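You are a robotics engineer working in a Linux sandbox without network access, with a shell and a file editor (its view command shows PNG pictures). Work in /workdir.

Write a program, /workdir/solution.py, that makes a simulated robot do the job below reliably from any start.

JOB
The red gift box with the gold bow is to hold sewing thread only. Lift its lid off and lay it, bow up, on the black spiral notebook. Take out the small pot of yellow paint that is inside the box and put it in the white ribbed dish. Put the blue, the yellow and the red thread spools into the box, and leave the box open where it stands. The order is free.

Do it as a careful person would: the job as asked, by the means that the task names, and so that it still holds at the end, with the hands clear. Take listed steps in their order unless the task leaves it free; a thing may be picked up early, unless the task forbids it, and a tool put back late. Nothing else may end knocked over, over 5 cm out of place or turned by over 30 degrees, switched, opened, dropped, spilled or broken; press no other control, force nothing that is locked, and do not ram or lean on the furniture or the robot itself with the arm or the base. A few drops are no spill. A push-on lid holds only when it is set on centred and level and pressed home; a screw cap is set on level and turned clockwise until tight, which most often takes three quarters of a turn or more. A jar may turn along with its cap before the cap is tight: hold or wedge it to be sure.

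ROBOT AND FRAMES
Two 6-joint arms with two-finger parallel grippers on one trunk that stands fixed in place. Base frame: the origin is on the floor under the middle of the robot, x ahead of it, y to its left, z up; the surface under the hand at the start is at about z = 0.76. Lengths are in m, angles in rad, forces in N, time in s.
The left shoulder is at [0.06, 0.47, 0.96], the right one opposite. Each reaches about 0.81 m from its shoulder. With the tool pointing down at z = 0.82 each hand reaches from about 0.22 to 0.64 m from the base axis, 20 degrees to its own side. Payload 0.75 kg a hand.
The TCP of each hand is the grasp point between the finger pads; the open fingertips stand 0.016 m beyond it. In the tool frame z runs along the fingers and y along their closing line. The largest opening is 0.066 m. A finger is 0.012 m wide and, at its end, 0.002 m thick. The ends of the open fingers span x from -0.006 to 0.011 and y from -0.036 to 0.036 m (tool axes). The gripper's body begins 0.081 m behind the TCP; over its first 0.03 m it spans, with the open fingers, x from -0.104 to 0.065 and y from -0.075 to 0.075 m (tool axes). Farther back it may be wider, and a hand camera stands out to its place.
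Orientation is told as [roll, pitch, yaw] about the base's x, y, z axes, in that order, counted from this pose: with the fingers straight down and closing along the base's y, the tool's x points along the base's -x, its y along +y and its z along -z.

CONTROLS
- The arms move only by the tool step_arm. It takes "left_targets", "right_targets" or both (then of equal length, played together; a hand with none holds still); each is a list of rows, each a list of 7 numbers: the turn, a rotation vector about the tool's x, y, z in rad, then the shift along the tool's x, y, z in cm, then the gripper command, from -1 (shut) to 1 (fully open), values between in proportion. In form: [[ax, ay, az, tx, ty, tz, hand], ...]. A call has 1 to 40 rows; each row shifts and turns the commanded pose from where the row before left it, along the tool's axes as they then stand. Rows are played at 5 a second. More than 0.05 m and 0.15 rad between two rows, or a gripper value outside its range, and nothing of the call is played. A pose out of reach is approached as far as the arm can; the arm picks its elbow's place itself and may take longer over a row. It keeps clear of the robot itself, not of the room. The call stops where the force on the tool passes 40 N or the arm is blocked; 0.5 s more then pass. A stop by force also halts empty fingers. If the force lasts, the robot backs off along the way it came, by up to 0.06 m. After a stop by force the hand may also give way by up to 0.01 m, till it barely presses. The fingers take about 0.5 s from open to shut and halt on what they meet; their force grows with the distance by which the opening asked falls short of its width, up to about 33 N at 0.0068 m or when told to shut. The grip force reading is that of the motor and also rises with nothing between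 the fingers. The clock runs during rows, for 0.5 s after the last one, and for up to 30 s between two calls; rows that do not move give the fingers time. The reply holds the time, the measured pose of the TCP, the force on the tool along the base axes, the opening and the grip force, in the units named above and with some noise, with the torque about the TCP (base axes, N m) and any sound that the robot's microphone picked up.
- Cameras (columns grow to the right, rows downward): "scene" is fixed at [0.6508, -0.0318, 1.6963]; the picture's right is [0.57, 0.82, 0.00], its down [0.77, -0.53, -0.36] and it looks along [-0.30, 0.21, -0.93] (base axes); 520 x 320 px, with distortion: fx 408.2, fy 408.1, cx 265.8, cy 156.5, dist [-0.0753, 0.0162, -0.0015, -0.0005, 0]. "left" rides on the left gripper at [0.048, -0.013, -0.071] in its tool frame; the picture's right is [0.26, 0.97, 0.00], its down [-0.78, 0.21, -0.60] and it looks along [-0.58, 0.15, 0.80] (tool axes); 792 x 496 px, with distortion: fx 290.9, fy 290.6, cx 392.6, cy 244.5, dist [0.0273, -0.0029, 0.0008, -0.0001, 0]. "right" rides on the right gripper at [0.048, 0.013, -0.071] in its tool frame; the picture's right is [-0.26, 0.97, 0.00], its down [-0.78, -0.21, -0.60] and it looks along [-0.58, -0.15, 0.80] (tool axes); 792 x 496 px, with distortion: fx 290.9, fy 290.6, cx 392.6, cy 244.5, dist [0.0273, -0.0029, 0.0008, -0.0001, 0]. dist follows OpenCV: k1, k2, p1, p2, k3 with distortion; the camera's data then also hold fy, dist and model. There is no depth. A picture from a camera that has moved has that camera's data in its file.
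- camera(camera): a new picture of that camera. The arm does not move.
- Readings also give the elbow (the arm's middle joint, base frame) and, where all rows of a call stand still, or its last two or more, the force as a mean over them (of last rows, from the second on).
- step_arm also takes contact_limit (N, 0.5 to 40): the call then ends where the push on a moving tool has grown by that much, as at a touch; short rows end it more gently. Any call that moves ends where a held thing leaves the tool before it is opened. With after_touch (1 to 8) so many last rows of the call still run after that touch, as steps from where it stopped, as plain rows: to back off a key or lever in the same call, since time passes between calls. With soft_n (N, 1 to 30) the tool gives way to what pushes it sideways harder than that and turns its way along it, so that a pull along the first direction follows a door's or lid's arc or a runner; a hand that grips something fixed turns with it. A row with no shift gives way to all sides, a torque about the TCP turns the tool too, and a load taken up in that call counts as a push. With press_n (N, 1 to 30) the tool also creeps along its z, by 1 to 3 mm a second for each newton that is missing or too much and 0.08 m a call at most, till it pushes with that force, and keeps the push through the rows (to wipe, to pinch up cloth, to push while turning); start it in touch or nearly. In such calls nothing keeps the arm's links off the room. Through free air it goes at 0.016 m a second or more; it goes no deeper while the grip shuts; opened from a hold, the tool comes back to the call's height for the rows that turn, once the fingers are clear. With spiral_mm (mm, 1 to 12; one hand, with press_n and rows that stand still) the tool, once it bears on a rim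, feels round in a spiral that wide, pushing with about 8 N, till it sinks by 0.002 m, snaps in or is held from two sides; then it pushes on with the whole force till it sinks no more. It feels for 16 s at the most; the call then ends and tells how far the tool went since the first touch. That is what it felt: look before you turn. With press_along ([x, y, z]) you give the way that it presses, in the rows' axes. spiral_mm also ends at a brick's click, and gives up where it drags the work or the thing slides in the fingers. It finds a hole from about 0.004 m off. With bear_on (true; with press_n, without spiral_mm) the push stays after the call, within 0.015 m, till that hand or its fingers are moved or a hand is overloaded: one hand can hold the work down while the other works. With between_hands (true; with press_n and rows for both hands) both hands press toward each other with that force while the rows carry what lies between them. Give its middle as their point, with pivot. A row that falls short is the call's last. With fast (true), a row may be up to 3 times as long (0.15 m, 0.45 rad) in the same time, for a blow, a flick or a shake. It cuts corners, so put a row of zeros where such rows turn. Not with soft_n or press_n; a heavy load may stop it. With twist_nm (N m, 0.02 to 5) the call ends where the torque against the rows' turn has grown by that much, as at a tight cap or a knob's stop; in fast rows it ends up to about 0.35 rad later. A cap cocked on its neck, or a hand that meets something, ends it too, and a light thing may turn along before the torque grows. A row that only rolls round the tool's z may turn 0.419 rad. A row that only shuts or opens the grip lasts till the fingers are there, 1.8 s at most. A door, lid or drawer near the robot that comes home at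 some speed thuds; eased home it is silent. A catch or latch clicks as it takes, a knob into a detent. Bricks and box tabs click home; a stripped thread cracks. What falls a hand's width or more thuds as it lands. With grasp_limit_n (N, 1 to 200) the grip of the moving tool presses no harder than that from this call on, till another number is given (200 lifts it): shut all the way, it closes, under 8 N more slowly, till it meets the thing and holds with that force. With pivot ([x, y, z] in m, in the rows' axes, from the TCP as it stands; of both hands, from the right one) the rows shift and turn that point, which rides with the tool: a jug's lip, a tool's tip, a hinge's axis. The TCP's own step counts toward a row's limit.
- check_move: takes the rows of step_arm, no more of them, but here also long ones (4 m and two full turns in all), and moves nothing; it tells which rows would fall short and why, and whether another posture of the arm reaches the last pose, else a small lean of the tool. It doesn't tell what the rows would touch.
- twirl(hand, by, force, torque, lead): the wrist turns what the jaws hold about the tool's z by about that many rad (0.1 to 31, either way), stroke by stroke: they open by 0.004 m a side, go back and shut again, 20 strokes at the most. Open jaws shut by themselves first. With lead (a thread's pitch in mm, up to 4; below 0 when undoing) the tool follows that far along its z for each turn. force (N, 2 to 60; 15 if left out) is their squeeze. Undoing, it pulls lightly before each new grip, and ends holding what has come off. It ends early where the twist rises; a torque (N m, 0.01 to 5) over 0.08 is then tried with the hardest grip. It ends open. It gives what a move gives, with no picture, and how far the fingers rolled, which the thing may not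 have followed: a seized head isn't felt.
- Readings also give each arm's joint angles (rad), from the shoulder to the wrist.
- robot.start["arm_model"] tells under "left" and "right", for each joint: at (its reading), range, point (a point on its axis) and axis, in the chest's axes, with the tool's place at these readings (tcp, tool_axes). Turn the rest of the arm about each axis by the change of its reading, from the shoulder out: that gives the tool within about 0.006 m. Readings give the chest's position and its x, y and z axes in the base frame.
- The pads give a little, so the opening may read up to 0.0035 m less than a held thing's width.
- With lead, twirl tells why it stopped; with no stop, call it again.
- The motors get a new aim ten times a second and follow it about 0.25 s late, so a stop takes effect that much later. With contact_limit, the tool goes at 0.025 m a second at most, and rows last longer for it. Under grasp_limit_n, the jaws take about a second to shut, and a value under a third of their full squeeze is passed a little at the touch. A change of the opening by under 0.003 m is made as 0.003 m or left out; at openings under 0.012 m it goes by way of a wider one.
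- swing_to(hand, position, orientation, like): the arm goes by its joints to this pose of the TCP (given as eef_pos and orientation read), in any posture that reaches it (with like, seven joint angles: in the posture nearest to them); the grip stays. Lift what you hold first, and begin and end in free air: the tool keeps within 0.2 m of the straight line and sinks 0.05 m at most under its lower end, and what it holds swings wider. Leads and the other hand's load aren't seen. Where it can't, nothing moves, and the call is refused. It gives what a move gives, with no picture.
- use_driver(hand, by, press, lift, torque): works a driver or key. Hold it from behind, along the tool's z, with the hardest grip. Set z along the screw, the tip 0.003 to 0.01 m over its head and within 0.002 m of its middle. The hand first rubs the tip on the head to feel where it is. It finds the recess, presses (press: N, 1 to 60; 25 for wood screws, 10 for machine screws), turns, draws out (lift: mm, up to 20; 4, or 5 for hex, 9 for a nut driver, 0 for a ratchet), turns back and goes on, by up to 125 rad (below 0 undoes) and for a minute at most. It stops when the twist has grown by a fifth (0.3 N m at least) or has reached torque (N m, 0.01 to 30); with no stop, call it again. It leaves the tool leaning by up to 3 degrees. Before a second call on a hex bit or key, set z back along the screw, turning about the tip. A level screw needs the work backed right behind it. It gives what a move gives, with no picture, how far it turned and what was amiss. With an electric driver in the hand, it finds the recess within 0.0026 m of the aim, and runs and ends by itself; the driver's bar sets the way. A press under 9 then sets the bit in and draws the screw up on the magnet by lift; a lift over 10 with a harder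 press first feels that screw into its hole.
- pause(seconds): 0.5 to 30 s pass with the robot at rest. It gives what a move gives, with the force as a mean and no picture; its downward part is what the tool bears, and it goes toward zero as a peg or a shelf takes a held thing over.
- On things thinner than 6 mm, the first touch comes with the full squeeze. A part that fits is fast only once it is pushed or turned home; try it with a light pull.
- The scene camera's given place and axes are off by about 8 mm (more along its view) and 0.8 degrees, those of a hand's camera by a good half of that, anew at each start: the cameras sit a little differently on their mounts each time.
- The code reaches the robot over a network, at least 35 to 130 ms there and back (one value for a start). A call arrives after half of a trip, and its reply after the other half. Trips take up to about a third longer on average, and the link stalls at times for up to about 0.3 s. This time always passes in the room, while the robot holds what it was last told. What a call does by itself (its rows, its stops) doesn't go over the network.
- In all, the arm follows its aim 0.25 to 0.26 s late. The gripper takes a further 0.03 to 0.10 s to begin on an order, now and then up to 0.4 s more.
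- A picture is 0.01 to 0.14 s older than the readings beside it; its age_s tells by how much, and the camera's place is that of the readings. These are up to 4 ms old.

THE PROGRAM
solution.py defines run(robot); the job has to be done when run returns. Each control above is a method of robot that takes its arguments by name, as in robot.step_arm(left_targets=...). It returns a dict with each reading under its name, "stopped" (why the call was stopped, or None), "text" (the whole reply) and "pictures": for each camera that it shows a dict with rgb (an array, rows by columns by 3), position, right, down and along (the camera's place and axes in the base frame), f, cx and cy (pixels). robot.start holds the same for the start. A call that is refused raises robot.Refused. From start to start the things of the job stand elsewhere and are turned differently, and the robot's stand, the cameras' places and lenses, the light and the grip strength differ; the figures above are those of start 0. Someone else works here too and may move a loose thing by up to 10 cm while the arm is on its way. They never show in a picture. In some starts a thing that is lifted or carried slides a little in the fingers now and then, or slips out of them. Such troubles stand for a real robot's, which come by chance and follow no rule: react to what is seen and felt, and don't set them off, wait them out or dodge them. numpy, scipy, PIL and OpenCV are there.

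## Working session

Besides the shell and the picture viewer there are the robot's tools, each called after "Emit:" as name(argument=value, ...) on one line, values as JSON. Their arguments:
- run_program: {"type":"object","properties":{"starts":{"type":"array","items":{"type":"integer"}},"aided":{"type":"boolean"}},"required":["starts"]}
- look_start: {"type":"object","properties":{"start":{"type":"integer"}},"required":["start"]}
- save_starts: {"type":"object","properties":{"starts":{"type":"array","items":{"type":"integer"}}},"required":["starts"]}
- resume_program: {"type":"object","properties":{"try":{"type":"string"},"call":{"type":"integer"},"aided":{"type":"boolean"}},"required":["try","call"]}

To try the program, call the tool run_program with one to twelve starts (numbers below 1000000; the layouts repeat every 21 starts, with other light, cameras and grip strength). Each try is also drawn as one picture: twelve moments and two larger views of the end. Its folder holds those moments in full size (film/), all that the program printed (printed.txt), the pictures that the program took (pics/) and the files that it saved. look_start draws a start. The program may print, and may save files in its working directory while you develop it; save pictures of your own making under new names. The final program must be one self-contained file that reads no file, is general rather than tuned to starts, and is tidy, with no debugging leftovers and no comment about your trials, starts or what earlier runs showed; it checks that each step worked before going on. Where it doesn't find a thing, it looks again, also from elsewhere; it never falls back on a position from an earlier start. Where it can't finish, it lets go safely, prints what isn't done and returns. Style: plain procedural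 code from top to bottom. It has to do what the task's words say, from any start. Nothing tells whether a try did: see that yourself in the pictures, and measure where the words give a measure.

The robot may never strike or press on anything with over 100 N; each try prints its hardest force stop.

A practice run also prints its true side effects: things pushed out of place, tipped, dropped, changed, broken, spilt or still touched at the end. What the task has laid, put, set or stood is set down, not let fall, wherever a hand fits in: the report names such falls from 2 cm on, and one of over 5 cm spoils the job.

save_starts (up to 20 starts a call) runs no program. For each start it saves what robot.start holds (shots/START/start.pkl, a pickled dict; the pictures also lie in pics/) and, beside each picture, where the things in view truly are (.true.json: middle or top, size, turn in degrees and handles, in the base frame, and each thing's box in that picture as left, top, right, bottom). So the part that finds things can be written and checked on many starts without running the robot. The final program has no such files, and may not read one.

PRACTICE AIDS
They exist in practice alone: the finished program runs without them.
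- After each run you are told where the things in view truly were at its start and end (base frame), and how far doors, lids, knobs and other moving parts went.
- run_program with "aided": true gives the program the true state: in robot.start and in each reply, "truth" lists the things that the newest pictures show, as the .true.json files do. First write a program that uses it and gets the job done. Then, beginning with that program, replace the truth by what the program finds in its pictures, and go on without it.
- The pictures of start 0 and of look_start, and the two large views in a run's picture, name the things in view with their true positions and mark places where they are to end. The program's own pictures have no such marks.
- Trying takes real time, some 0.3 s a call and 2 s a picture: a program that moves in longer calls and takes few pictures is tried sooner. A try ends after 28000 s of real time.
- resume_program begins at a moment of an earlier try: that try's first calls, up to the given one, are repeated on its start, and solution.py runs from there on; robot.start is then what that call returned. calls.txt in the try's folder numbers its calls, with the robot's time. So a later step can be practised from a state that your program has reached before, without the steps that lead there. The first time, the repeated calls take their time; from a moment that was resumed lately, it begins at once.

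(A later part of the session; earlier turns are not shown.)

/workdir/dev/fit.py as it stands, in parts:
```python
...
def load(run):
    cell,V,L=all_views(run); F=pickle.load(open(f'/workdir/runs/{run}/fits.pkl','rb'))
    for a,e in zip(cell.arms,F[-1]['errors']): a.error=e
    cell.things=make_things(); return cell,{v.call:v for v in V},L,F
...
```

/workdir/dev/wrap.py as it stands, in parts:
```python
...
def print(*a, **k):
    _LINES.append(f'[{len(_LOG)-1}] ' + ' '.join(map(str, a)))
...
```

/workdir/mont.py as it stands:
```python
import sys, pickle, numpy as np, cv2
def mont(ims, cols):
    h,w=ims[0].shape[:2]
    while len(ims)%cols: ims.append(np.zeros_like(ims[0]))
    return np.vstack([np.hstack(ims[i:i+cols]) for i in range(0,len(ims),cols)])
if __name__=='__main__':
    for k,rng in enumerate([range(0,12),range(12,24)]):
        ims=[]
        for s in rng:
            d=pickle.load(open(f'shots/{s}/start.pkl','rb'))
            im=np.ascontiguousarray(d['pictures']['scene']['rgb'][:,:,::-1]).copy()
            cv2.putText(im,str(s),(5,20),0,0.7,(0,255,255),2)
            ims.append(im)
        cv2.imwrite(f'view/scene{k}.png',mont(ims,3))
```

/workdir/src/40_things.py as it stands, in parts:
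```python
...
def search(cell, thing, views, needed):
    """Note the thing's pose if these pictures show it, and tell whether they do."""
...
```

Emit:
run_program(starts=[895804,663368], aided=true)

```text
start 895804: the program ran to its end; ended at 568 s after 366 calls; force stops 0; side effects: none; picture: runs/029_start895804/film.png
truly, at the start (base frame, m): box lid middle [0.5, 0.15, 0.857], turned -90.0 degrees; sketchbook middle [0.5, 0.34, 0.766], turned -90.0 degrees; bead dish top [0.55, 0.01, 0.768], turned -90.0 degrees; thread spool middle [0.326, 0.048, 0.781], turned -7.0 degrees; thread spool middle [0.34, -0.093, 0.781], turned 137.0 degrees; thread spool middle [0.449, -0.064, 0.781], turned 179.0 degrees; moss bag middle [0.339, -0.2, 0.77]; spare gift box middle [0.5, 0.15, 0.808], turned -90.0 degrees; display base middle [0.55, -0.085, 0.766], turned -90.0 degrees; bead dish middle [0.55, 0.01, 0.783], turned -90.0 degrees
truly, at the end (base frame, m): box lid middle [0.501, 0.341, 0.799], turned -1.0 degrees; sketchbook middle [0.5, 0.34, 0.766], turned -90.0 degrees; yellow paint pot middle [0.549, 0.008, 0.789], turned -99.0 degrees; bead dish top [0.55, 0.01, 0.768], turned -90.0 degrees; thread spool middle [0.517, 0.154, 0.785], turned 47.0 degrees; spare box top [0.5, 0.15, 0.764], turned -90.0 degrees; thread spool middle [0.508, 0.109, 0.785], turned 111.0 degrees; thread spool middle [0.476, 0.148, 0.785], turned -106.0 degrees; moss bag middle [0.339, -0.2, 0.77]; silicone finger cap middle [0.548, 0.458, 0.767], turned 161.0 degrees; spare gift box middle [0.5, 0.15, 0.808], turned -90.0 degrees; silicone finger cap middle [0.6, 0.473, 0.767], turned -137.0 degrees
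truly, parts that move: doll head turns from 0 (shut) to 90 (open) degrees: 0 at the start, 0 to 0 on the way, 0 at the end; glue gun trigger turns from 0 (shut) to 17 (open) degrees: -0 at the start, -0 to -0 on the way, -0 at the end; glue gun stand turns from 70 (shut) to 0 (open) degrees: 0 at the start, 0 to 0 on the way, 0 at the end; loaded glue stick slides from 0 (shut) to 110 (open) mm: 0 at the start, 0 to 0 on the way, 0 at the end

start 663368: the program ran to its end; ended at 615 s after 410 calls; force stops 0; side effects: none; picture: runs/029_start663368/film.png
truly, at the start (base frame, m): box lid middle [0.5, 0.1, 0.857], turned -90.0 degrees; sketchbook middle [0.417, 0.348, 0.766], turned -175.0 degrees; bead dish top [0.561, -0.024, 0.768], turned -177.0 degrees; thread spool middle [0.427, -0.181, 0.781], turned 119.0 degrees; thread spool middle [0.419, -0.121, 0.781], turned 66.0 degrees; thread spool middle [0.286, 0.084, 0.781], turned -6.0 degrees; spare gift box middle [0.5, 0.1, 0.808], turned -90.0 degrees; moss bag middle [0.339, -0.25, 0.77]; bead dish middle [0.561, -0.024, 0.783], turned -177.0 degrees; silicone finger cap middle [0.548, 0.407, 0.767], turned 161.0 degrees; display base middle [0.55, -0.135, 0.766], turned -90.0 degrees
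truly, at the end (base frame, m): box lid middle [0.418, 0.35, 0.799], turned 5.0 degrees; sketchbook middle [0.417, 0.348, 0.766], turned -175.0 degrees; yellow paint pot middle [0.559, -0.025, 0.789], turned -120.0 degrees; bead dish top [0.561, -0.024, 0.768], turned -177.0 degrees; thread spool middle [0.499, 0.102, 0.785], turned 60.0 degrees; spare box top [0.499, 0.101, 0.764], turned -90.0 degrees; thread spool middle [0.539, 0.1, 0.785], turned 127.0 degrees; thread spool middle [0.499, 0.069, 0.785], turned -34.0 degrees; moss bag middle [0.339, -0.25, 0.77]; silicone finger cap middle [0.548, 0.407, 0.767], turned 161.0 degrees; silicone finger cap middle [0.6, 0.423, 0.767], turned -137.0 degrees; paint rag middle [0.608, -0.367, 0.761], its own corners [[0.498, -0.274, 0.761], [0.513, -0.471, 0.761], [0.711, -0.457, 0.761], [0.696, -0.26, 0.761]], 100% lying open; spare gift box middle [0.499, 0.101, 0.808], turned -90.0 degrees
truly, parts that move: doll head turns from 0 (shut) to 90 (open) degrees: 0 at the start, 0 to 0 on the way, 0 at the end; doll right arm turns from 0 (shut) to 60 (open) degrees: -0 at the start, -0 to -0 on the way, -0 at the end; glue gun trigger turns from 0 (shut) to 17 (open) degrees: -0 at the start, -0 to -0 on the way, -0 at the end; glue gun switch slides from 0 (shut) to 8 (open) mm: 8 at the start, 8 to 8 on the way, 8 at the end; loaded glue stick slides from 0 (shut) to 110 (open) mm: 0 at the start, 0 to 0 on the way, 0 at the end; glue gun stand turns from 70 (shut) to 0 (open) degrees: 0 at the start, 0 to 0 on the way, 0 at the end
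```

```bash
cd /workdir && grep -n "plan pot" -A7 runs/029_start895804/notes.txt | head -9 | cut -c1-140; python - <<'E'
import pickle
L=pickle.load(open('/workdir/runs/029_start895804/log.pkl','rb'))
for k in range(88,101):
    n,a,d=L[k]
    print(k,n,len(a.get('left_targets',[])),d.get('left_eef_pos'),d.get('left_width'),d.get('left_grasp_force'),d.get('left_ft_force'))
E
python - <<'E'
for r in ('028_start663368','029_start663368'):
    L=[l.split() for l in open(f'/workdir/runs/{r}/calls.txt')]
    cams=[int(l[0]) for l in L if l[3]=='camera']
    print(r,[b-a for a,b in zip(cams,cams[1:])]); print(cams)
E
cat > solution.py <<'E'
import numpy as np
def show(tag, r):
    print(tag, np.round(r['left_eef_pos'], 4), 'w', r['left_width'], 'g', r['left_grasp_force'], 'f', r['left_ft_force'], r.get('stopped'),
          [(t.get('name'), t.get('middle')) for t in r.get('truth', []) if 'paint pot' in str(t.get('name'))][:1])
def run(robot):
    show('start', robot.start)
    show('cam', robot.camera(camera='left'))
    show('shut', robot.step_arm(left_targets=[[0]*6+[-1]]*3))
    show('cam', robot.camera(camera='left'))
    for k in range(4):
        show('up', robot.step_arm(left_targets=[[0,0,0,0,0,-0.7,-1]]*2+[[0]*6+[-1]]))
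        show('cam', robot.camera(camera='left'))
E
```

```text
20:[77]  . plan pot left spare 0.004 tilt 3 hold 0.0050
21-[80]  . glance pot [ 0.2  0.3 -0. ] sure 0.59
22-[88]  . glance pot [ 0.1 -0.7 -0.1] sure 0.62
23-[92]  . at grasp [ 0.9  0.9 -0. ] [-0.2 -0.1  0.3]
24-[93]  . width 0.0374
25-[98]  . load pot [ 1.   1.5 -1. ] [ 0. -0. -0.] sure 0.70 -> 0.69 w 0.0374
26-[104]  . load pot [ 1.   1.5 -1. ] [0. 0. 0.] sure 0.44 -> 0.42 w 0.0374
27-[104]  . goal pot [-260.  -35.   -0.] room 19.8 reach 0.544 heading -60
--
88 camera 0 None None None None
89 step_arm 2 [0.5042, 0.1569, 0.825] 0.0518 0.1 [5.5, -3.1, 5.8]
90 step_arm 3 [0.5059, 0.1564, 0.8102] 0.0518 0.1 [5.6, -3.4, 5.9]
91 step_arm 2 [0.5037, 0.1556, 0.8023] 0.0518 0.1 [-1.8, 1.1, 5.2]
92 step_arm 2 [0.5056, 0.1571, 0.7984] 0.0518 0.0 [-1.3, 0.8, 4.0]
93 step_arm 3 [0.5055, 0.1572, 0.7979] 0.0374 32.7 [-3.3, 2.7, 4.7]
94 step_arm 3 [0.5053, 0.1569, 0.8081] 0.0374 33.1 [4.8, -3.4, -8.6]
95 step_arm 3 [0.504, 0.1569, 0.8181] 0.0374 32.9 [-3.4, 1.2, -9.6]
96 step_arm 4 [0.5054, 0.1578, 0.8377] 0.0374 33.1 [-3.3, 1.1, -9.5]
97 step_arm 2 [0.5057, 0.1565, 0.8432] 0.0374 32.8 [-1.4, 1.9, -9.4]
98 camera 0 None None None None
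99 step_arm 3 [0.5055, 0.1564, 0.8509] 0.0374 33.3 [-2.5, 2.1, -10.6]
100 step_arm 3 [0.5056, 0.1567, 0.8652] 0.0374 33.3 [-2.4, 1.3, -10.3]
028_start663368 [2, 2, 2, 2, 2, 2, 3, 2, 2, 2, 2, 2, 2, 2, 7, 10, 3, 14, 2, 2, 2, 2, 2, 3, 9, 10, 6, 13, 2, 2, 4, 8, 10, 5, 14, 3, 2, 4, 8, 10, 4, 15, 2, 2, 3, 9, 10, 6, 13, 2, 2, 4, 8, 10, 2, 14, 2, 2, 3, 8, 10, 6, 14, 2, 2, 3, 8, 10, 6, 14, 2, 2, 2, 2, 2, 2, 3, 2, 2, 2, 2]
[3, 5, 7, 9, 11, 13, 15, 18, 20, 22, 24, 26, 28, 30, 32, 39, 49, 52, 66, 68, 70, 72, 74, 76, 79, 88, 98, 104, 117, 119, 121, 125, 133, 143, 148, 162, 165, 167, 171, 179, 189, 193, 208, 210, 212, 215, 224, 234, 240, 253, 255, 257, 261, 269, 279, 281, 295, 297, 299, 302, 310, 320, 326, 340, 342, 344, 347, 355, 365, 371, 385, 387, 389, 391, 393, 395, 397, 400, 402, 404, 406, 408]
029_start663368 [2, 2, 2, 2, 2, 2, 3, 2, 2, 2, 2, 2, 2, 2, 6, 11, 3, 14, 2, 2, 2, 2, 2, 3, 8, 10, 6, 14, 2, 2, 4, 8, 11, 5, 14, 3, 2, 4, 9, 10, 5, 14, 2, 2, 3, 8, 11, 6, 13, 2, 2, 4, 8, 10, 2, 14, 2, 2, 3, 8, 10, 6, 14, 2, 2, 3, 8, 10, 6, 14, 2, 2, 2, 2, 2, 2, 2, 2, 2, 2, 2]
[3, 5, 7, 9, 11, 13, 15, 18, 20, 22, 24, 26, 28, 30, 32, 38, 49, 52, 66, 68, 70, 72, 74, 76, 79, 87, 97, 103, 117, 119, 121, 125, 133, 144, 149, 163, 166, 168, 172, 181, 191, 196, 210, 212, 214, 217, 225, 236, 242, 255, 257, 259, 263, 271, 281, 283, 297, 299, 301, 304, 312, 322, 328, 342, 344, 346, 349, 357, 367, 373, 387, 389, 391, 393, 395, 397, 399, 401, 403, 405, 407, 409]
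```

Emit:
resume_program(try="028_start895804", call=94, aided=true)

```text
start 895804: the program crashed; ended at 171 s after 1 calls; force stops 0; side effects: none; picture: runs/030_start895804/film.png
truly, at the start (base frame, m): box lid middle [0.5, 0.15, 0.857], turned -90.0 degrees; sketchbook middle [0.5, 0.34, 0.766], turned -90.0 degrees; bead dish top [0.55, 0.01, 0.768], turned -90.0 degrees; thread spool middle [0.326, 0.048, 0.781], turned -7.0 degrees; thread spool middle [0.34, -0.093, 0.781], turned 137.0 degrees; thread spool middle [0.449, -0.064, 0.781], turned 179.0 degrees; moss bag middle [0.339, -0.2, 0.77]; spare gift box middle [0.5, 0.15, 0.808], turned -90.0 degrees; display base middle [0.55, -0.085, 0.766], turned -90.0 degrees; bead dish middle [0.55, 0.01, 0.783], turned -90.0 degrees
truly, at the end (base frame, m): box lid middle [0.502, 0.339, 0.799], turned -1.0 degrees; sketchbook middle [0.5, 0.34, 0.766], turned -90.0 degrees; yellow paint pot middle [0.501, 0.15, 0.785], turned -90.0 degrees; bead dish top [0.55, 0.01, 0.768], turned -90.0 degrees; thread spool middle [0.326, 0.048, 0.781], turned -7.0 degrees; spare box top [0.501, 0.15, 0.764], turned -90.0 degrees; thread spool middle [0.34, -0.093, 0.781], turned 137.0 degrees; thread spool middle [0.449, -0.064, 0.781], turned 179.0 degrees; yellow paint pot lid middle [0.501, 0.15, 0.805], turned -90.0 degrees; spare gift box middle [0.501, 0.15, 0.808], turned -90.0 degrees; bead dish middle [0.55, 0.01, 0.783], turned -90.0 degrees; display base middle [0.55, -0.085, 0.766], turned -90.0 degrees; silicone finger cap middle [0.548, 0.458, 0.767], turned 161.0 degrees; silicone finger cap middle [0.6, 0.473, 0.767], turned -137.0 degrees; glue trimming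 middle [0.806, 0.302, 0.761], its own corners [[0.764, 0.299, 0.761], [0.763, 0.295, 0.761], [0.845, 0.303, 0.761], [0.835, 0.309, 0.761]], 100% lying open; moss bag middle [0.339, -0.2, 0.77]
truly, parts that move: doll head turns from 0 (shut) to 90 (open) degrees: 0 at the start, 0 to 0 on the way, 0 at the end; glue gun trigger turns from 0 (shut) to 17 (open) degrees: -0 at the start, -0 to -0 on the way, -0 at the end; glue gun stand turns from 70 (shut) to 0 (open) degrees: 0 at the start, 0 to 0 on the way, 0 at the end
start [0.5057 0.1657 0.8095] w 0.0518 g 0.1 f [-10.2, 10.0, 3.7] None []
Traceback (most recent call last):
  File "solution.py", line 7, in run
    show('cam', robot.camera(camera='left'))
    ~~~~^^^^^^^^^^^^^^^^^^^^^^^^^^^^^^^^^^^^
  File "solution.py", line 3, in show
    print(tag, np.round(r['left_eef_pos'], 4), 'w', r['left_width'], 'g', r['left_grasp_force'], 'f', r['left_ft_force'], r.get('stopped'),
                        ~^^^^^^^^^^^^^^^^
KeyError: 'left_eef_pos'
```

```bash
cd /workdir && cat > solution.py <<'E'
import numpy as np
def show(tag, r):
    print(tag, r.get('left_eef_pos'), r.get('left_orientation'), 'w', r.get('left_width'), 'g', r.get('left_grasp_force'), 'f', r.get('left_ft_force'), r.get('stopped'),
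          [t.get('middle') for t in r.get('truth', []) if 'paint pot' in str(t)][:1])
def run(robot):
    show('start', robot.start)
    show('cam', robot.camera(camera='left'))
    show('shut', robot.step_arm(left_targets=[[0]*6+[-1]]*3))
    show('cam', robot.camera(camera='left'))
    for k in range(3):
        show('up', robot.step_arm(left_targets=[[0,0,0,0,0,-0.7,-1]]*2+[[0]*6+[-1]]))
        show('cam', robot.camera(camera='left'))
E
python - <<'E'
import pickle
L=pickle.load(open('/workdir/runs/029_start895804/log.pkl','rb'))
print(L[92][2]['left_orientation'],L[92][2]['left_joint angles'])
E
```

```text
[-0.04, -0.002, -0.7] [0.599, 0.862, 0.0, 1.089, 0.044, 1.194, -0.119]
```

Emit:
resume_program(try="028_start895804", call=94, aided=true)

```text
start 895804: the program ran to its end; ended at 177 s after 9 calls; force stops 0; side effects: pot yellow/cap is still touched; picture: runs/031_start895804/film.png
truly, at the start (base frame, m): box lid middle [0.5, 0.15, 0.857], turned -90.0 degrees; sketchbook middle [0.5, 0.34, 0.766], turned -90.0 degrees; bead dish top [0.55, 0.01, 0.768], turned -90.0 degrees; thread spool middle [0.326, 0.048, 0.781], turned -7.0 degrees; thread spool middle [0.34, -0.093, 0.781], turned 137.0 degrees; thread spool middle [0.449, -0.064, 0.781], turned 179.0 degrees; moss bag middle [0.339, -0.2, 0.77]; spare gift box middle [0.5, 0.15, 0.808], turned -90.0 degrees; display base middle [0.55, -0.085, 0.766], turned -90.0 degrees; bead dish middle [0.55, 0.01, 0.783], turned -90.0 degrees
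truly, at the end (base frame, m): box lid middle [0.502, 0.339, 0.799], turned -1.0 degrees; sketchbook middle [0.5, 0.34, 0.766], turned -90.0 degrees; yellow paint pot middle [0.484, 0.151, 0.804], turned -90.0 degrees; bead dish top [0.55, 0.01, 0.768], turned -90.0 degrees; thread spool middle [0.326, 0.048, 0.781], turned -7.0 degrees; spare box top [0.501, 0.15, 0.764], turned -90.0 degrees; thread spool middle [0.34, -0.093, 0.781], turned 137.0 degrees; thread spool middle [0.449, -0.064, 0.781], turned 179.0 degrees; yellow paint pot lid middle [0.484, 0.151, 0.824], turned -90.0 degrees; spare gift box middle [0.501, 0.15, 0.808], turned -90.0 degrees; bead dish middle [0.55, 0.01, 0.783], turned -90.0 degrees; display base middle [0.55, -0.085, 0.766], turned -90.0 degrees; silicone finger cap middle [0.548, 0.458, 0.767], turned 161.0 degrees; moss bag middle [0.339, -0.2, 0.77]; silicone finger cap middle [0.6, 0.473, 0.767], turned -137.0 degrees; glue trimming middle [0.806, 0.302, 0.761], its own corners [[0.764, 0.299, 0.761], [0.763, 0.295, 0.761], [0.845, 0.303, 0.761], [0.835, 0.309, 0.761]], 100% lying open
start [0.5057, 0.1657, 0.8095] [0.004, -0.435, 0.1] w 0.0518 g 0.1 f [-10.2, 10.0, 3.7] None [None]
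cam None None w None g None f None None [None]
shut [0.5067, 0.166, 0.8096] [0.005, -0.441, 0.103] w 0.0405 g 32.9 f [-7.0, 6.7, 5.0] None [None]
cam None None w None g None f None None [None]
up [0.5031, 0.1657, 0.8093] [0.018, -0.435, 0.096] w 0.0405 g 33.0 f [15.3, -10.6, -4.9] None [None]
cam None None w None g None f None None [None]
up [0.4938, 0.1655, 0.8157] [0.028, -0.422, 0.093] w 0.0405 g 32.6 f [15.6, -12.1, -8.1] None [None]
cam None None w None g None f None None [None]
up [0.4891, 0.1644, 0.8284] [0.026, -0.424, 0.094] w 0.0405 g 32.8 f [14.5, -13.0, -7.2] None [None]
cam None None w None g None f None None [None]
```

```bash
cd /workdir && ls runs/031_start895804/pics | tail -12; python - <<'E'
from PIL import Image
import glob
fs=sorted(glob.glob('/workdir/runs/031_start895804/pics/*left.png'))[-5:]
fs=[fs[0],fs[1],fs[2],fs[4]]
ims=[Image.open(f).crop((196,0,596,330)) for f in fs]
W=Image.new('RGB',(400*4,330))
for k,i in enumerate(ims): W.paste(i,(k*400,0))
W.save('/workdir/view/slip.png')
E
python - <<'E'
import glob,re,os
os.chdir('/workdir')
for d in sorted(glob.glob('runs/0[12]*')):
    f=d+'/notes.txt'
    if not os.path.exists(f) or int(d[5:8])<17: continue
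    L=open(f).read().split('\n')
    for k,l in enumerate(L):
        m=re.search(r'plan pot (\w+) (\w+) \S+ tilt (\S+) hold (\S+)',l)
        if m:
            blk=[]
            for x in L[k+1:k+12]:
                if ' plan ' in x: break
                blk.append(x)
            t=' '.join(blk)
            g=re.search(r'at grasp \[(.*?)\]',t); w=re.search(r'width (\S+)',t); ld=re.findall(r'load pot \[(.*?)\] \[(.*?)\] sure (\S+) -> (\S+) w (\S+)',t)
            first=not any('plan pot' in x for x in L[:k])
            if g and w and ld and not first: print(d[9:],m[1][0],m[3],m[4][3:],'|',' '.join(g[1].split()),'|',w[1][3:],*[(float(a.split()[0]),float(a.split()[2]),float(b.split()[1]),ww[3:]) for a,b,s0,s1,ww in ld[:2]])
E
```

```text
115_left.json
115_left.png
117_left.json
117_left.png
119_left.json
119_left.png
121_left.json
121_left.png
123_left.json
123_left.png
start70 r 33 160 | -1.1 1.1 0.4 | 396 (1.0, -1.0, -0.0, '396') (1.0, -1.0, 0.0, '396')
start71 r 27 160 | -0.3 0.1 0.6 | 402 (-2.0, 1.0, 0.0, '402') (-2.0, 1.0, -0.0, '402')
start72 r 24 160 | -0.3 0.8 -0.3 | 402 (-1.4, 5.0, 2.3, '402') (-2.0, 5.0, -0.0, '402')
start73 r 27 160 | -0.2 -0.3 0.8 | 4 (1.0, -2.0, 0.0, '4') (0.0, -1.0, -0.0, '4')
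start74 l 3 050 | -0.7 0.6 0.4 | 383 (-1.2, -0.0, -2.3, '383') (-0.2, -4.0, -2.3, '383')
start74 r 24 160 | -0.4 -0.8 -2.7 | 399 (-3.0, -0.0, 0.0, '399') (-0.0, 0.0, 0.0, '399')
start75 l 3 125 | -0.3 1. -0.4 | 387 (-0.5, -1.0, -2.3, '387') (0.0, -1.0, -0.0, '387')
start75 r 24 160 | -0.3 -0.2 0.8 | 402 (-1.0, 12.0, 0.0, '396') (-2.1, 1.9, -2.3, '396')
start76 l 3 090 | -0.6 -0.5 -1.8 | 38 (-1.3, 2.0, -2.3, '38') (-1.3, 3.0, -2.3, '38')
start76 r 24 160 | -1. -1.6 -0.2 | 399 (-1.0, 0.0, -0.0, '399') (-2.0, 1.0, -0.0, '399')
start77 l 3 125 | 0.2 0.7 0.8 | 387 (0.0, -1.0, 0.0, '387') (-1.0, -0.0, -0.0, '387')
start77 r 24 160 | 0.9 -0.9 -1.5 | 399 (2.0, -2.0, -0.0, '399') (3.0, 3.0, -0.0, '405')
start101 l 42 160 | -0.2 0.9 0.2 | 394 (1.0, -1.0, -0.0, '394') (0.0, 0.0, 0.0, '394')
start104 r 9 125 | 0.1 0.1 0.9 | 4 (-0.0, -1.0, -0.0, '4') (-1.0, 0.0, 0.0, '4')
start104 r 30 160 | 0.3 0.4 1. | 404 (-1.0, 1.0, 0.0, '404') (-2.0, 1.0, -0.0, '404')
start107 r 21 125 | -0.5 -2. -0.9 | 401 (-1.0, 1.0, -0.0, '401') (-1.0, 1.0, 0.0, '401')
start110 r 3 090 | 0.3 1.2 0.8 | 403 (-3.0, 9.0, -0.0, '403') (-0.0, 0.0, 0.0, '403')
start110 r 21 125 | 0.1 0.1 -1.2 | 403 (-2.6, 7.0, 2.3, '403') (-2.0, 2.0, -0.0, '403')
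start122 l 42 125 | -1.5 1.6 -0.5 | 395 (-1.0, -0.0, -0.0, '395') (-2.5, 1.0, -2.3, '395')
start143 l 42 160 | -0.4 0.6 0.2 | 396 (0.0, -0.0, -0.0, '396') (-0.6, -0.0, -2.3, '396')
start164 l 39 160 | -0.7 -0.3 0.7 | 403 (-1.7, 0.0, -2.3, '403') (-2.7, 1.0, -2.3, '403')
start164 l 39 160 | -0. 1.2 -0.2 | 395 (0.0, -1.0, -0.0, '395') (-0.6, -1.0, -2.3, '395')
start164 l 39 160 | 1.2 0.2 0.8 | 395 (-1.7, -0.9, -2.3, '395') (-2.7, 0.1, -2.3, '395')
start164 l 39 160 | -1.3 -0.3 -0.1 | 403 (-1.7, -1.0, -2.3, '403') (0.4, -0.1, -2.3, '403')
start164 l 39 160 | -0.1 0.5 -1.1 | 4 (1.0, -1.0, -0.0, '4') (-0.6, -0.0, -2.3, '4')
start164 l 39 160 | 0.2 0.2 0.3 | 4 (-0.0, -1.0, 0.0, '4') (-0.6, -1.0, -2.3, '398')
start185 l 42 160 | 0.6 0.2 0.2 | 401 (0.0, -1.0, -0.0, '401') (-2.6, 1.0, -2.3, '401')
start185 l 42 125 | -1.9 1. -0.7 | 394 (0.0, -1.0, 0.0, '394') (-3.4, 1.0, -2.3, '394')
start185 l 42 125 | 2.2 0.3 1.3 | 394 (-2.1, 3.1, -4.6, '398') (0.6, -0.1, -4.6, '398')
start185 l 42 125 | -1.2 -0.6 0.6 | 398 (-1.0, 1.0, 0.0, '398') (-2.0, 1.0, -0.0, '398')
start206 l 42 160 | -0.5 0.9 -1.9 | 393 (-1.6, -1.0, -2.3, '393') (-1.5, 0.9, -2.3, '393')
start227 l 39 125 | 0.3 -1.6 0.7 | 384 (-0.5, -0.9, -2.3, '384') (-1.5, 0.1, -2.3, '384')
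start227 l 42 160 | -0.9 0.4 0. | 394 (-1.0, -1.0, -0.0, '394') (-1.6, 0.9, -2.3, '394')
start227 l 39 125 | -1.2 0.8 0.1 | 394 (-1.0, -1.0, 0.0, '394') (0.5, -0.1, -2.3, '394')
start106 r 48 160 | -0.5 -0.2 0.5 | 403 (-2.0, -0.0, 0.0, '403') (-1.0, 0.0, -0.0, '403')
start127 r 48 160 | 0.6 2.4 0.9 | 401 (0.0, 0.0, 0.0, '401') (0.0, 0.0, -0.0, '401')
start164 l 36 160 | 1.9 -0.8 0.7 | 398 (-1.7, 0.0, -2.3, '398') (-0.7, -1.0, -2.3, '398')
start185 l 42 160 | 0.5 0.3 1.2 | 401 (0.0, -1.0, 0.0, '401') (-3.6, 1.0, -2.3, '401')
start227 l 42 160 | -0.3 -0.8 1. | 4 (-1.0, 0.0, 0.0, '4') (-2.7, 0.0, -2.3, '4')
start248 l 45 160 | -0.2 0.4 1.5 | 4 (-3.7, 1.0, -2.3, '4') (-3.7, 1.0, -2.3, '4')
start210 r 24 160 | -0.4 -0.5 1. | 403 (-1.0, 0.0, -0.0, '403') (-2.0, 0.0, -0.0, '403')
start212 r 24 160 | -1.4 -0.8 -1.4 | 401 (-1.0, 1.0, -0.0, '401') (-1.0, 1.0, -0.0, '401')
start213 r 36 160 | -0.8 -1.1 -2. | 4 (0.0, -2.0, 0.0, '4') (0.0, -0.0, -0.0, '4')
start214 r 27 160 | 0.7 -1. -0.2 | 399 (-0.0, -1.0, -0.0, '399') (-1.0, -1.0, 0.0, '399')
start215 r 24 160 | -0.5 -0.9 0.6 | 402 (-0.0, -1.0, 0.0, '402') (-0.0, -1.0, 0.0, '402')
start216 r 33 160 | 0.4 -0.5 -1. | 4 (-1.0, -0.0, -0.0, '4') (0.0, 0.0, -0.0, '4')
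start217 r 33 160 | 0.1 0.5 -0.7 | 4 (-1.0, 0.0, 0.0, '4') (1.0, -1.0, 0.0, '4')
start218 r 24 160 | -0.1 -0.2 1. | 402 (-1.0, -0.0, -0.0, '402') (-1.7, 1.0, -2.3, '402')
start219 r 24 160 | 0.5 0.2 1.5 | 397 (0.0, -1.0, -0.0, '397') (0.0, -1.0, 0.0, '397')
start220 r 27 160 | 1.3 -0.1 0.7 | 401 (0.0, -1.0, -0.0, '401') (1.0, -1.0, -0.0, '401')
start221 r 24 160 | 0.5 -0.2 0.9 | 397 (1.0, -2.0, 0.0, '397') (-0.0, 0.0, -0.0, '397')
start222 r 24 160 | -0.7 -2. -1.5 | 4 (-1.0, -2.0, -0.0, '4') (-1.0, 1.0, -0.0, '4')
start223 r 24 160 | -0.2 -0.1 1.1 | 401 (-1.0, 0.0, 0.0, '401') (-1.0, -0.0, -0.0, '401')
start224 r 24 160 | 0.2 -0.4 1.2 | 4 (-0.0, 0.0, 0.0, '4') (-2.0, 0.0, -0.0, '4')
start225 r 27 160 | 0.2 0.3 0.6 | 403 (-3.7, 1.1, -2.3, '403') (-1.0, -0.0, -0.0, '403')
start226 r 24 160 | 0.4 0.6 0.8 | 395 (0.0, -1.0, 0.0, '395') (1.0, -1.0, -0.0, '395')
start228 r 24 160 | 0.1 0.2 -0.9 | 399 (-2.0, 1.0, 0.0, '399') (-1.0, -0.0, -0.0, '399')
start230 r 30 160 | -0.5 0.2 -0.1 | 398 (-1.0, -1.0, -0.0, '398') (1.0, -1.0, 0.0, '398')
start231 r 24 160 | 0. -1. 0.1 | 402 (-0.0, -0.0, -0.0, '402') (-1.0, -0.0, -0.0, '402')
start233 r 24 160 | 0.1 -0.7 0.9 | 403 (-2.0, 2.0, -0.0, '403') (-1.0, 2.0, -0.0, '403')
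start239 r 24 160 | 0.4 0.7 -0.4 | 403 (-1.0, 1.0, 0.0, '403') (-1.0, 1.0, 0.0, '403')
start241 r 27 160 | 0.8 -1.4 0.7 | 405 (-1.0, 0.0, 0.0, '405') (-1.0, -1.0, 0.0, '405')
start663368 r 30 160 | 0.6 -0.3 0.2 | 398 (0.0, -1.0, 0.0, '398') (-1.0, 0.0, -0.0, '398')
start895804 r 33 160 | 0. -0. 0.6 | 4 (-2.7, 0.0, -2.3, '4') (0.0, -1.0, 0.0, '4')
```

View /workdir/view/slip.png

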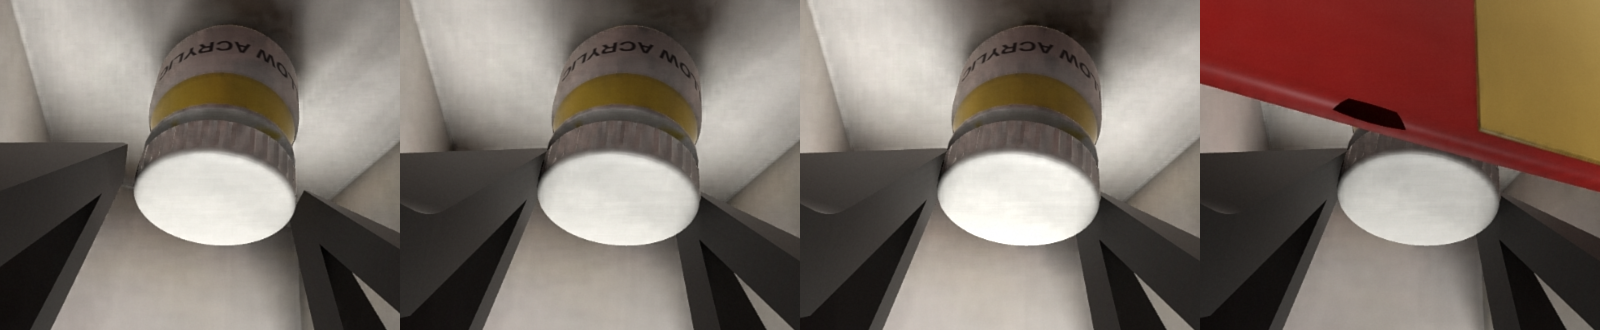

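```bash
cd /workdir && cat > solution.py <<'E'
import numpy as np
from scipy.spatial.transform import Rotation
def show(tag, r):
    print(tag, r.get('left_eef_pos'), r.get('left_orientation'), 'w', r.get('left_width'), 'g', r.get('left_grasp_force'), 'f', r.get('left_ft_force'), r.get('stopped'))
def run(robot):
    show('start', robot.start)
    R = Rotation.from_euler('xyz', robot.start['left_orientation']).as_matrix() @ np.diag([-1., 1, -1])
    up = (R.T @ [0, 0, 0.6]).tolist()
    robot.camera(camera='left')
    for k in range(6):
        show('up', robot.step_arm(left_targets=[[0,0,0,*up,-1]]+[[0]*6+[-1]]))
        robot.camera(camera='left')
E
```

```text
(no output)
```

Emit:
resume_program(try="028_start895804", call=96, aided=true)

```text
start 895804: the program ran to its end; ended at 180 s after 13 calls; force stops 0; side effects: pot yellow/cap is still touched; picture: runs/032_start895804/film.png
truly, at the start (base frame, m): box lid middle [0.5, 0.15, 0.857], turned -90.0 degrees; sketchbook middle [0.5, 0.34, 0.766], turned -90.0 degrees; bead dish top [0.55, 0.01, 0.768], turned -90.0 degrees; thread spool middle [0.326, 0.048, 0.781], turned -7.0 degrees; thread spool middle [0.34, -0.093, 0.781], turned 137.0 degrees; thread spool middle [0.449, -0.064, 0.781], turned 179.0 degrees; moss bag middle [0.339, -0.2, 0.77]; spare gift box middle [0.5, 0.15, 0.808], turned -90.0 degrees; display base middle [0.55, -0.085, 0.766], turned -90.0 degrees; bead dish middle [0.55, 0.01, 0.783], turned -90.0 degrees
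truly, at the end (base frame, m): box lid middle [0.502, 0.339, 0.799], turned -1.0 degrees; sketchbook middle [0.5, 0.34, 0.766], turned -90.0 degrees; yellow paint pot middle [0.5, 0.154, 0.828], turned -90.0 degrees; bead dish top [0.55, 0.01, 0.768], turned -90.0 degrees; thread spool middle [0.326, 0.048, 0.781], turned -7.0 degrees; spare box top [0.501, 0.15, 0.764], turned -90.0 degrees; thread spool middle [0.34, -0.093, 0.781], turned 137.0 degrees; thread spool middle [0.449, -0.064, 0.781], turned 179.0 degrees; yellow paint pot lid middle [0.5, 0.153, 0.848], turned -90.0 degrees; spare gift box middle [0.501, 0.15, 0.808], turned -90.0 degrees; bead dish middle [0.55, 0.01, 0.783], turned -90.0 degrees; display base middle [0.55, -0.085, 0.766], turned -90.0 degrees; silicone finger cap middle [0.548, 0.458, 0.767], turned 161.0 degrees; moss bag middle [0.339, -0.2, 0.77]; silicone finger cap middle [0.6, 0.473, 0.767], turned -137.0 degrees; glue trimming middle [0.806, 0.302, 0.761], its own corners [[0.764, 0.299, 0.761], [0.763, 0.295, 0.761], [0.845, 0.303, 0.761], [0.835, 0.309, 0.761]], 100% lying open
start [0.5039, 0.1668, 0.8157] [0.011, -0.426, 0.1] w 0.0405 g 33.2 f [-1.2, 1.5, -9.8] None
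up [0.5042, 0.1667, 0.8218] [0.011, -0.426, 0.098] w 0.0405 g 32.7 f [-2.7, 2.3, -9.9] None
up [0.504, 0.1668, 0.8282] [0.01, -0.426, 0.099] w 0.0405 g 33.3 f [-2.3, 2.1, -11.1] None
up [0.5038, 0.1668, 0.8336] [0.01, -0.426, 0.099] w 0.0405 g 33.3 f [-1.6, 1.8, -10.1] None
up [0.504, 0.1668, 0.8398] [0.01, -0.426, 0.099] w 0.0405 g 32.6 f [-2.0, 1.9, -9.9] None
up [0.5044, 0.1665, 0.8454] [0.01, -0.426, 0.098] w 0.0405 g 33.4 f [-2.2, 2.5, -10.7] None
up [0.5042, 0.1665, 0.8516] [0.01, -0.426, 0.098] w 0.0405 g 32.7 f [-2.0, 1.5, -10.8] None
```

```bash
cd /workdir && sed -n 384,409p runs/028_start663368/calls.txt | tr '\n' ';'; echo; sed -n 386,410p runs/029_start663368/calls.txt | tr '\n' ';'; echo; python - <<'E'
# durations that are not on the 0.2 s + 0.5 grid of a normal call are hard to tell; list the calls where the two tries' patterns differ
for r in ('028_start663368',):
    L=[l.split() for l in open(f'/workdir/runs/{r}/calls.txt')]
    print(len(L), L[-1])
E
cat > solution.py <<'E'
def run(robot):
    r = robot.start
    print(r.get('stopped'), '|', {k: r.get(k) for k in ('left_eef_pos', 'left_ft_force', 'left_joint angles', 'right_eef_pos', 'right_ft_force')})
E
sed -n 1,30p dev/lib.py 2>/dev/null | cut -c1-160
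```

```text
384 563.1 s step_arm;385 563.1 s camera;386 566.1 s step_arm;387 566.2 s camera;388 569.2 s step_arm;389 569.3 s camera;390 573.9 s step_arm;391 574.0 s camera;392 577.2 s step_arm;393 577.3 s camera;394 580.5 s step_arm;395 580.6 s camera;396 587.0 s step_arm;397 587.0 s camera;398 588.0 s step_arm;399 591.0 s step_arm;400 591.1 s camera;401 594.1 s step_arm;402 594.2 s camera;403 599.4 s step_arm;404 599.5 s camera;405 602.5 s step_arm;406 602.6 s camera;407 605.6 s step_arm;408 605.6 s camera;409 609.1 s step_arm;
386 569.4 s step_arm;387 569.4 s camera;388 572.5 s step_arm;389 572.5 s camera;390 575.6 s step_arm;391 575.6 s camera;392 580.4 s step_arm;393 580.5 s camera;394 583.7 s step_arm;395 583.7 s camera;396 587.0 s step_arm;397 587.0 s camera;398 593.5 s step_arm;399 593.5 s camera;400 596.6 s step_arm;401 596.6 s camera;402 599.7 s step_arm;403 599.7 s camera;404 605.1 s step_arm;405 605.1 s camera;406 608.1 s step_arm;407 608.2 s camera;408 611.2 s step_arm;409 611.3 s camera;410 615.0 s step_arm;
409 ['409', '609.1', 's', 'step_arm']
import sys, glob, os, pickle, re
sys.path.insert(0,'/workdir')
from mont import mont
for _f in sorted(glob.glob('/workdir/src/*.py')): exec(compile(open(_f).read(), _f, 'exec'))
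np.set_printoptions(suppress=True, linewidth=200, precision=4)
def load_log(run):
    L=pickle.load(open(f'/workdir/runs/{run}/log.pkl','rb'))
    files=sorted(glob.glob(f'/workdir/runs/{run}/pics/*.png'),key=lambda f:int(os.path.basename(f).split('_')[0]))
    files=[f for f in files if not os.path.basename(f).startswith('000_')]
    k=0
    for name,args,d in L:
        if name=='camera':
            for c,p in d['pictures'].items():
                assert files[k].endswith(c+'.png'); p['file']=files[k]; k+=1
    return L
class End(BaseException): pass
class Replay:
    class Refused(Exception): pass
    def __init__(s,L): s.L=L; s.i=0; s.start=L[0][2]
    def __getattr__(s,name):
        def f(**kw):
            s.i+=1
            if s.i>=len(s.L) or s.L[s.i][0]!=name: raise End(f'diverged at {s.i}: wanted {name}')
            d=s.L[s.i][2]
            for p in d['pictures'].values(): p['rgb']=cv2.imread(p['file'])[:,:,::-1]
            return d
        return f
def all_views(run):
    L=load_log(run); robot=Replay(L)
    cell=SimpleNamespace(robot=robot, arms=[make_arm(robot.start, n) for n in ('left', 'right')], random=np.random.default_rng(0))
```

Emit:
resume_program(try="028_start663368", call=398, aided=true)

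```text
start 663368: the program ran to its end; ended at 588 s after 0 calls; force stops 1, the hardest at 40 N; side effects: none; picture: runs/033_start663368/film.png
truly, at the start (base frame, m): box lid middle [0.5, 0.1, 0.857], turned -90.0 degrees; sketchbook middle [0.417, 0.348, 0.766], turned -175.0 degrees; bead dish top [0.561, -0.024, 0.768], turned -177.0 degrees; thread spool middle [0.427, -0.181, 0.781], turned 119.0 degrees; thread spool middle [0.419, -0.121, 0.781], turned 66.0 degrees; thread spool middle [0.286, 0.084, 0.781], turned -6.0 degrees; spare gift box middle [0.5, 0.1, 0.808], turned -90.0 degrees; moss bag middle [0.339, -0.25, 0.77]; bead dish middle [0.561, -0.024, 0.783], turned -177.0 degrees; silicone finger cap middle [0.548, 0.407, 0.767], turned 161.0 degrees; display base middle [0.55, -0.135, 0.766], turned -90.0 degrees
truly, at the end (base frame, m): box lid middle [0.417, 0.35, 0.799], turned 5.0 degrees; sketchbook middle [0.417, 0.348, 0.766], turned -175.0 degrees; yellow paint pot middle [0.56, -0.025, 0.789], turned -120.0 degrees; bead dish top [0.561, -0.024, 0.768], turned -177.0 degrees; thread spool middle [0.499, 0.099, 0.785], turned 144.0 degrees; thread spool middle [0.541, 0.101, 0.785], turned 127.0 degrees; thread spool middle [0.501, 0.059, 0.785], turned -35.0 degrees; spare gift box middle [0.499, 0.1, 0.808], turned -90.0 degrees; yellow paint pot lid middle [0.56, -0.025, 0.809], turned -120.0 degrees; bead dish middle [0.561, -0.024, 0.783], turned -177.0 degrees; display base middle [0.55, -0.135, 0.766], turned -90.0 degrees; moss bag middle [0.339, -0.25, 0.77]; doll head middle [0.852, 0.2, 0.86], turned to 0.0 degrees (shut 0.0, open 90.0); yarn comb middle [0.77, -0.14, 0.762], turned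 -82.0 degrees; spare glue stick middle [0.828, -0.085, 0.768], turned -95.0 degrees; baby doll middle [0.85, 0.2, 0.795], turned -90.0 degrees
truly, parts that move: doll head turns from 0 (shut) to 90 (open) degrees: 0 at the start, 0 to 0 on the way, 0 at the end; glue gun trigger turns from 0 (shut) to 17 (open) degrees: -0 at the start, -0 to -0 on the way, -0 at the end; loaded glue stick slides from 0 (shut) to 110 (open) mm: 0 at the start, 0 to 0 on the way, 0 at the end; glue gun stand turns from 70 (shut) to 0 (open) degrees: 0 at the start, 0 to 0 on the way, 0 at the end; doll right arm turns from 0 (shut) to 60 (open) degrees: -0 at the start, -0 to -0 on the way, -0 at the end
None | {'left_eef_pos': [0.518, 0.0609, 0.9514], 'left_ft_force': [-20.5, 17.4, -5.4], 'left_joint angles': [0.689, 0.745, 0.0, 0.833, 0.133, 1.227, -0.773], 'right_eef_pos': [0.2572, -0.4035, 1.0349], 'right_ft_force': [0.3, 0.4, -0.6]}
```

Emit:
resume_program(try="028_start663368", call=104, aided=false)

```text
start 663368: the program ran to its end; ended at 183 s after 0 calls; force stops 1, the hardest at 40 N; side effects: pot yellow is still touched; pot yellow/cap is still touched; picture: runs/034_start663368/film.png
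truly, at the start (base frame, m): box lid middle [0.5, 0.1, 0.857], turned -90.0 degrees; sketchbook middle [0.417, 0.348, 0.766], turned -175.0 degrees; bead dish top [0.561, -0.024, 0.768], turned -177.0 degrees; thread spool middle [0.427, -0.181, 0.781], turned 119.0 degrees; thread spool middle [0.419, -0.121, 0.781], turned 66.0 degrees; thread spool middle [0.286, 0.084, 0.781], turned -6.0 degrees; spare gift box middle [0.5, 0.1, 0.808], turned -90.0 degrees; moss bag middle [0.339, -0.25, 0.77]; bead dish middle [0.561, -0.024, 0.783], turned -177.0 degrees; silicone finger cap middle [0.548, 0.407, 0.767], turned 161.0 degrees; display base middle [0.55, -0.135, 0.766], turned -90.0 degrees
truly, at the end (base frame, m): box lid middle [0.417, 0.35, 0.799], turned 5.0 degrees; sketchbook middle [0.417, 0.348, 0.766], turned -175.0 degrees; yellow paint pot middle [0.356, -0.013, 0.895], turned -105.0 degrees; bead dish top [0.561, -0.024, 0.768], turned -177.0 degrees; thread spool middle [0.427, -0.181, 0.781], turned 119.0 degrees; spare box top [0.499, 0.1, 0.764], turned -90.0 degrees; thread spool middle [0.419, -0.121, 0.781], turned 66.0 degrees; yellow paint pot lid middle [0.355, -0.013, 0.915], turned -105.0 degrees; spare gift box middle [0.499, 0.1, 0.808], turned -90.0 degrees; bead dish middle [0.561, -0.024, 0.783], turned -177.0 degrees; display base middle [0.55, -0.135, 0.766], turned -90.0 degrees; moss bag middle [0.339, -0.25, 0.77]; paint rag middle [0.608, -0.367, 0.761], its own corners [[0.498, -0.274, 0.761], [0.513, -0.471, 0.761], [0.711, -0.457, 0.761], [0.696, -0.26, 0.761]], 100% lying open
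truly, parts that move: doll head turns from 0 (shut) to 90 (open) degrees: 0 at the start, 0 to 0 on the way, 0 at the end; glue gun trigger turns from 0 (shut) to 17 (open) degrees: -0 at the start, -0 to -0 on the way, -0 at the end; loaded glue stick slides from 0 (shut) to 110 (open) mm: 0 at the start, 0 to 0 on the way, 0 at the end; glue gun stand turns from 70 (shut) to 0 (open) degrees: 0 at the start, 0 to 0 on the way, 0 at the end
None | {'left_eef_pos': [0.3535, -0.0159, 0.9094], 'left_ft_force': [-0.9, 3.8, 2.2], 'left_joint angles': [1.019, 0.771, 0.0, 0.883, 0.024, 1.403, 0.026], 'right_eef_pos': [0.2564, -0.4015, 1.0338], 'right_ft_force': [-0.2, 0.1, -0.7]}
```

```bash
cd /workdir && python - <<'E'
import pickle,numpy as np
L=pickle.load(open('/workdir/runs/029_start663368/log.pkl','rb'))
big=[]
for k,(n,a,d) in enumerate(L):
    for s in ('left','right'):
        f=d.get(s+'_ft_force')
        if n=='step_arm' and s+'_targets' in a and np.linalg.norm(f)>24: big.append((k,s,round(float(np.linalg.norm(f))),d[s+'_eef_pos'],d[s+'_joint angles'][3]))
for b in big: print(*b)
E
grep " plan \| goal " runs/029_start663368/notes.txt | cut -c1-110
```

```text
4 right 25 [0.3028, -0.0025, 1.0151] 0.881
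8 right 25 [0.4596, -0.1395, 0.9793] 1.246
35 left 27 [0.4964, 0.0981, 0.9236] 0.85
45 left 26 [0.4976, 0.0966, 0.889] 0.897
47 left 31 [0.4975, 0.0961, 0.9186] 0.869
50 left 31 [0.498, 0.0961, 0.937] 0.857
59 left 30 [0.4205, 0.3488, 0.8243] 2.105
75 left 27 [0.4467, 0.098, 0.9773] 0.963
80 left 25 [0.4963, 0.0992, 0.8977] 0.862
90 left 25 [0.4988, 0.099, 0.8021] 0.935
93 left 27 [0.5, 0.0978, 0.8098] 0.909
94 left 24 [0.5011, 0.097, 0.82] 0.922
100 left 24 [0.4985, 0.0986, 0.8819] 0.864
104 left 26 [0.3565, -0.0213, 0.9128] 0.846
116 left 25 [0.3599, 0.0309, 0.9761] 1.004
118 left 25 [0.3385, 0.01, 0.976] 0.853
120 left 27 [0.3061, -0.0008, 0.9756] 1.011
148 right 26 [0.576, -0.1026, 0.8763] 1.112
150 right 32 [0.5577, -0.0237, 0.8758] 0.86
155 right 30 [0.5572, -0.0223, 0.816] 0.874
157 right 31 [0.5582, -0.022, 0.8255] 0.838
162 left 28 [0.5193, 0.0604, 0.9383] 0.833
164 left 30 [0.519, 0.06, 0.9513] 0.869
167 left 27 [0.4739, 0.0139, 0.9562] 0.86
195 right 30 [0.3614, 0.0179, 0.8674] 0.824
197 right 29 [0.356, 0.0143, 0.8669] 0.874
198 right 24 [0.3568, 0.0152, 0.8417] 0.869
199 right 29 [0.3584, 0.016, 0.8198] 0.853
201 right 29 [0.3584, 0.0162, 0.7989] 0.871
204 right 30 [0.3561, 0.0161, 0.8023] 0.845
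206 right 33 [0.3553, 0.0135, 0.834] 0.881
207 right 28 [0.3586, 0.0143, 0.9547] 0.857
215 left 28 [0.3563, 0.0096, 0.9458] 0.859
218 left 25 [0.3572, 0.0082, 0.898] 0.942
241 left 25 [0.4945, 0.1348, 0.9082] 0.922
246 left 26 [0.4964, 0.0957, 0.8066] 0.857
250 left 31 [0.4975, 0.0968, 0.8047] 0.862
251 left 29 [0.4962, 0.0978, 0.8146] 0.876
258 left 28 [0.4451, 0.0982, 0.9769] 0.976
282 right 30 [0.3593, 0.0163, 0.8431] 0.848
284 right 29 [0.3567, 0.0194, 0.8425] 0.843
291 right 30 [0.3561, 0.0184, 0.8036] 0.846
292 right 32 [0.3572, 0.0173, 0.8178] 0.871
330 left 27 [0.5376, 0.1017, 0.8439] 0.866
331 left 26 [0.5367, 0.1023, 0.8235] 0.859
333 left 26 [0.5391, 0.1009, 0.8038] 0.871
338 left 31 [0.5369, 0.1012, 0.8228] 0.859
341 left 26 [0.4856, 0.1472, 0.9795] 1.0
343 left 26 [0.4718, 0.1229, 0.976] 0.845
375 left 25 [0.5005, 0.0607, 0.843] 0.836
380 left 26 [0.4977, 0.0657, 0.794] 0.864
382 left 29 [0.4966, 0.0667, 0.8018] 0.827
383 left 31 [0.494, 0.0704, 0.8135] 0.878
384 left 30 [0.4934, 0.0685, 0.8316] 0.86
385 left 30 [0.492, 0.0709, 0.9523] 0.883
390 left 27 [0.4462, 0.0993, 0.9772] 0.969
398 left 27 [0.5189, 0.0608, 0.9457] 0.84
400 left 30 [0.4929, 0.0421, 0.9583] 0.881
402 left 27 [0.476, 0.013, 0.9581] 0.843
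408 left 27 [0.447, 0.1004, 0.9764] 0.97
[30]  . plan lid left home 0.004 tilt 9 hold 0.0270
[52]  . goal lid [ 0.  0. 21.] room 14.5 reach 0.347 heading 6
[76]  . plan pot left spare 0.004 tilt 3 hold 0.0050
[103]  . goal pot [-203.    6.    0.] room 19.2 reach 0.560 heading -60
[121]  . plan pot right home 0.004 tilt 30 hold 0.0160
[149]  . goal pot [0. 0. 7.] room 5.7 reach 0.570 heading 40
[168]  . plan blue spool right spare 0.004 tilt -0 hold 0.0040
[196]  . goal blue spool [-140.  -88.  -26.] room 18.5 reach 0.570 heading 60
[214]  . plan blue spool left home 0.004 tilt -0 hold 0.0040
[242]  . goal blue spool [  0.   0. -23.] room 9.0 reach 0.571 heading -90
[259]  . plan yellow spool right spare 0.004 tilt -0 hold 0.0040
[283]  . goal yellow spool [-140.  -88.  -26.] room 19.1 reach 0.570 heading 60
[301]  . plan yellow spool left home 0.004 tilt 12 hold 0.0080
[328]  . goal yellow spool [ 40.   0. -23.] room 6.8 reach 0.569 heading -0
[346]  . plan red spool left home 0.004 tilt 9 hold 0.0040
[373]  . goal red spool [  0. -32. -23.] room 4.2 reach 0.571 heading -90
```

```bash
cd /workdir && python - <<'E'
for r in ('028_start663368','029_start663368'):
    L=[l.split() for l in open(f'/workdir/runs/{r}/calls.txt')]
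    t=[float(l[1]) for l in L]
    print(r); print(' '.join(f"{k+1}:{'cam' if L[k][3]=='camera' else round(t[k]-t[k-1],1)}" for k in list(range(31,53))+list(range(75,104))))
E
```

```text
028_start663368
32:cam 33:1.1 34:1.2 35:1.1 36:1.0 37:1.0 38:0.9 39:cam 40:1.0 41:1.0 42:1.0 43:0.9 44:1.4 45:1.2 46:1.1 47:1.2 48:1.0 49:cam 50:1.1 51:5.4 52:cam 53:1.0 76:cam 77:5.4 78:1.8 79:cam 80:1.2 81:1.1 82:1.2 83:1.1 84:1.0 85:1.0 86:1.0 87:0.9 88:cam 89:1.1 90:1.2 91:1.0 92:0.9 93:1.4 94:1.2 95:1.2 96:1.3 97:1.0 98:cam 99:1.3 100:1.2 101:1.4 102:1.1 103:3.0 104:cam
029_start663368
32:cam 33:1.1 34:1.2 35:1.1 36:1.0 37:1.0 38:cam 39:1.1 40:0.9 41:1.0 42:1.0 43:0.9 44:1.4 45:1.2 46:1.1 47:1.2 48:1.0 49:cam 50:1.1 51:5.4 52:cam 53:1.1 76:cam 77:5.2 78:1.7 79:cam 80:1.1 81:1.1 82:1.2 83:1.2 84:0.9 85:1.0 86:1.0 87:cam 88:1.1 89:1.2 90:0.9 91:1.0 92:1.4 93:1.3 94:1.1 95:1.4 96:1.0 97:cam 98:1.3 99:1.5 100:1.2 101:1.1 102:3.0 103:cam 104:1.1
```

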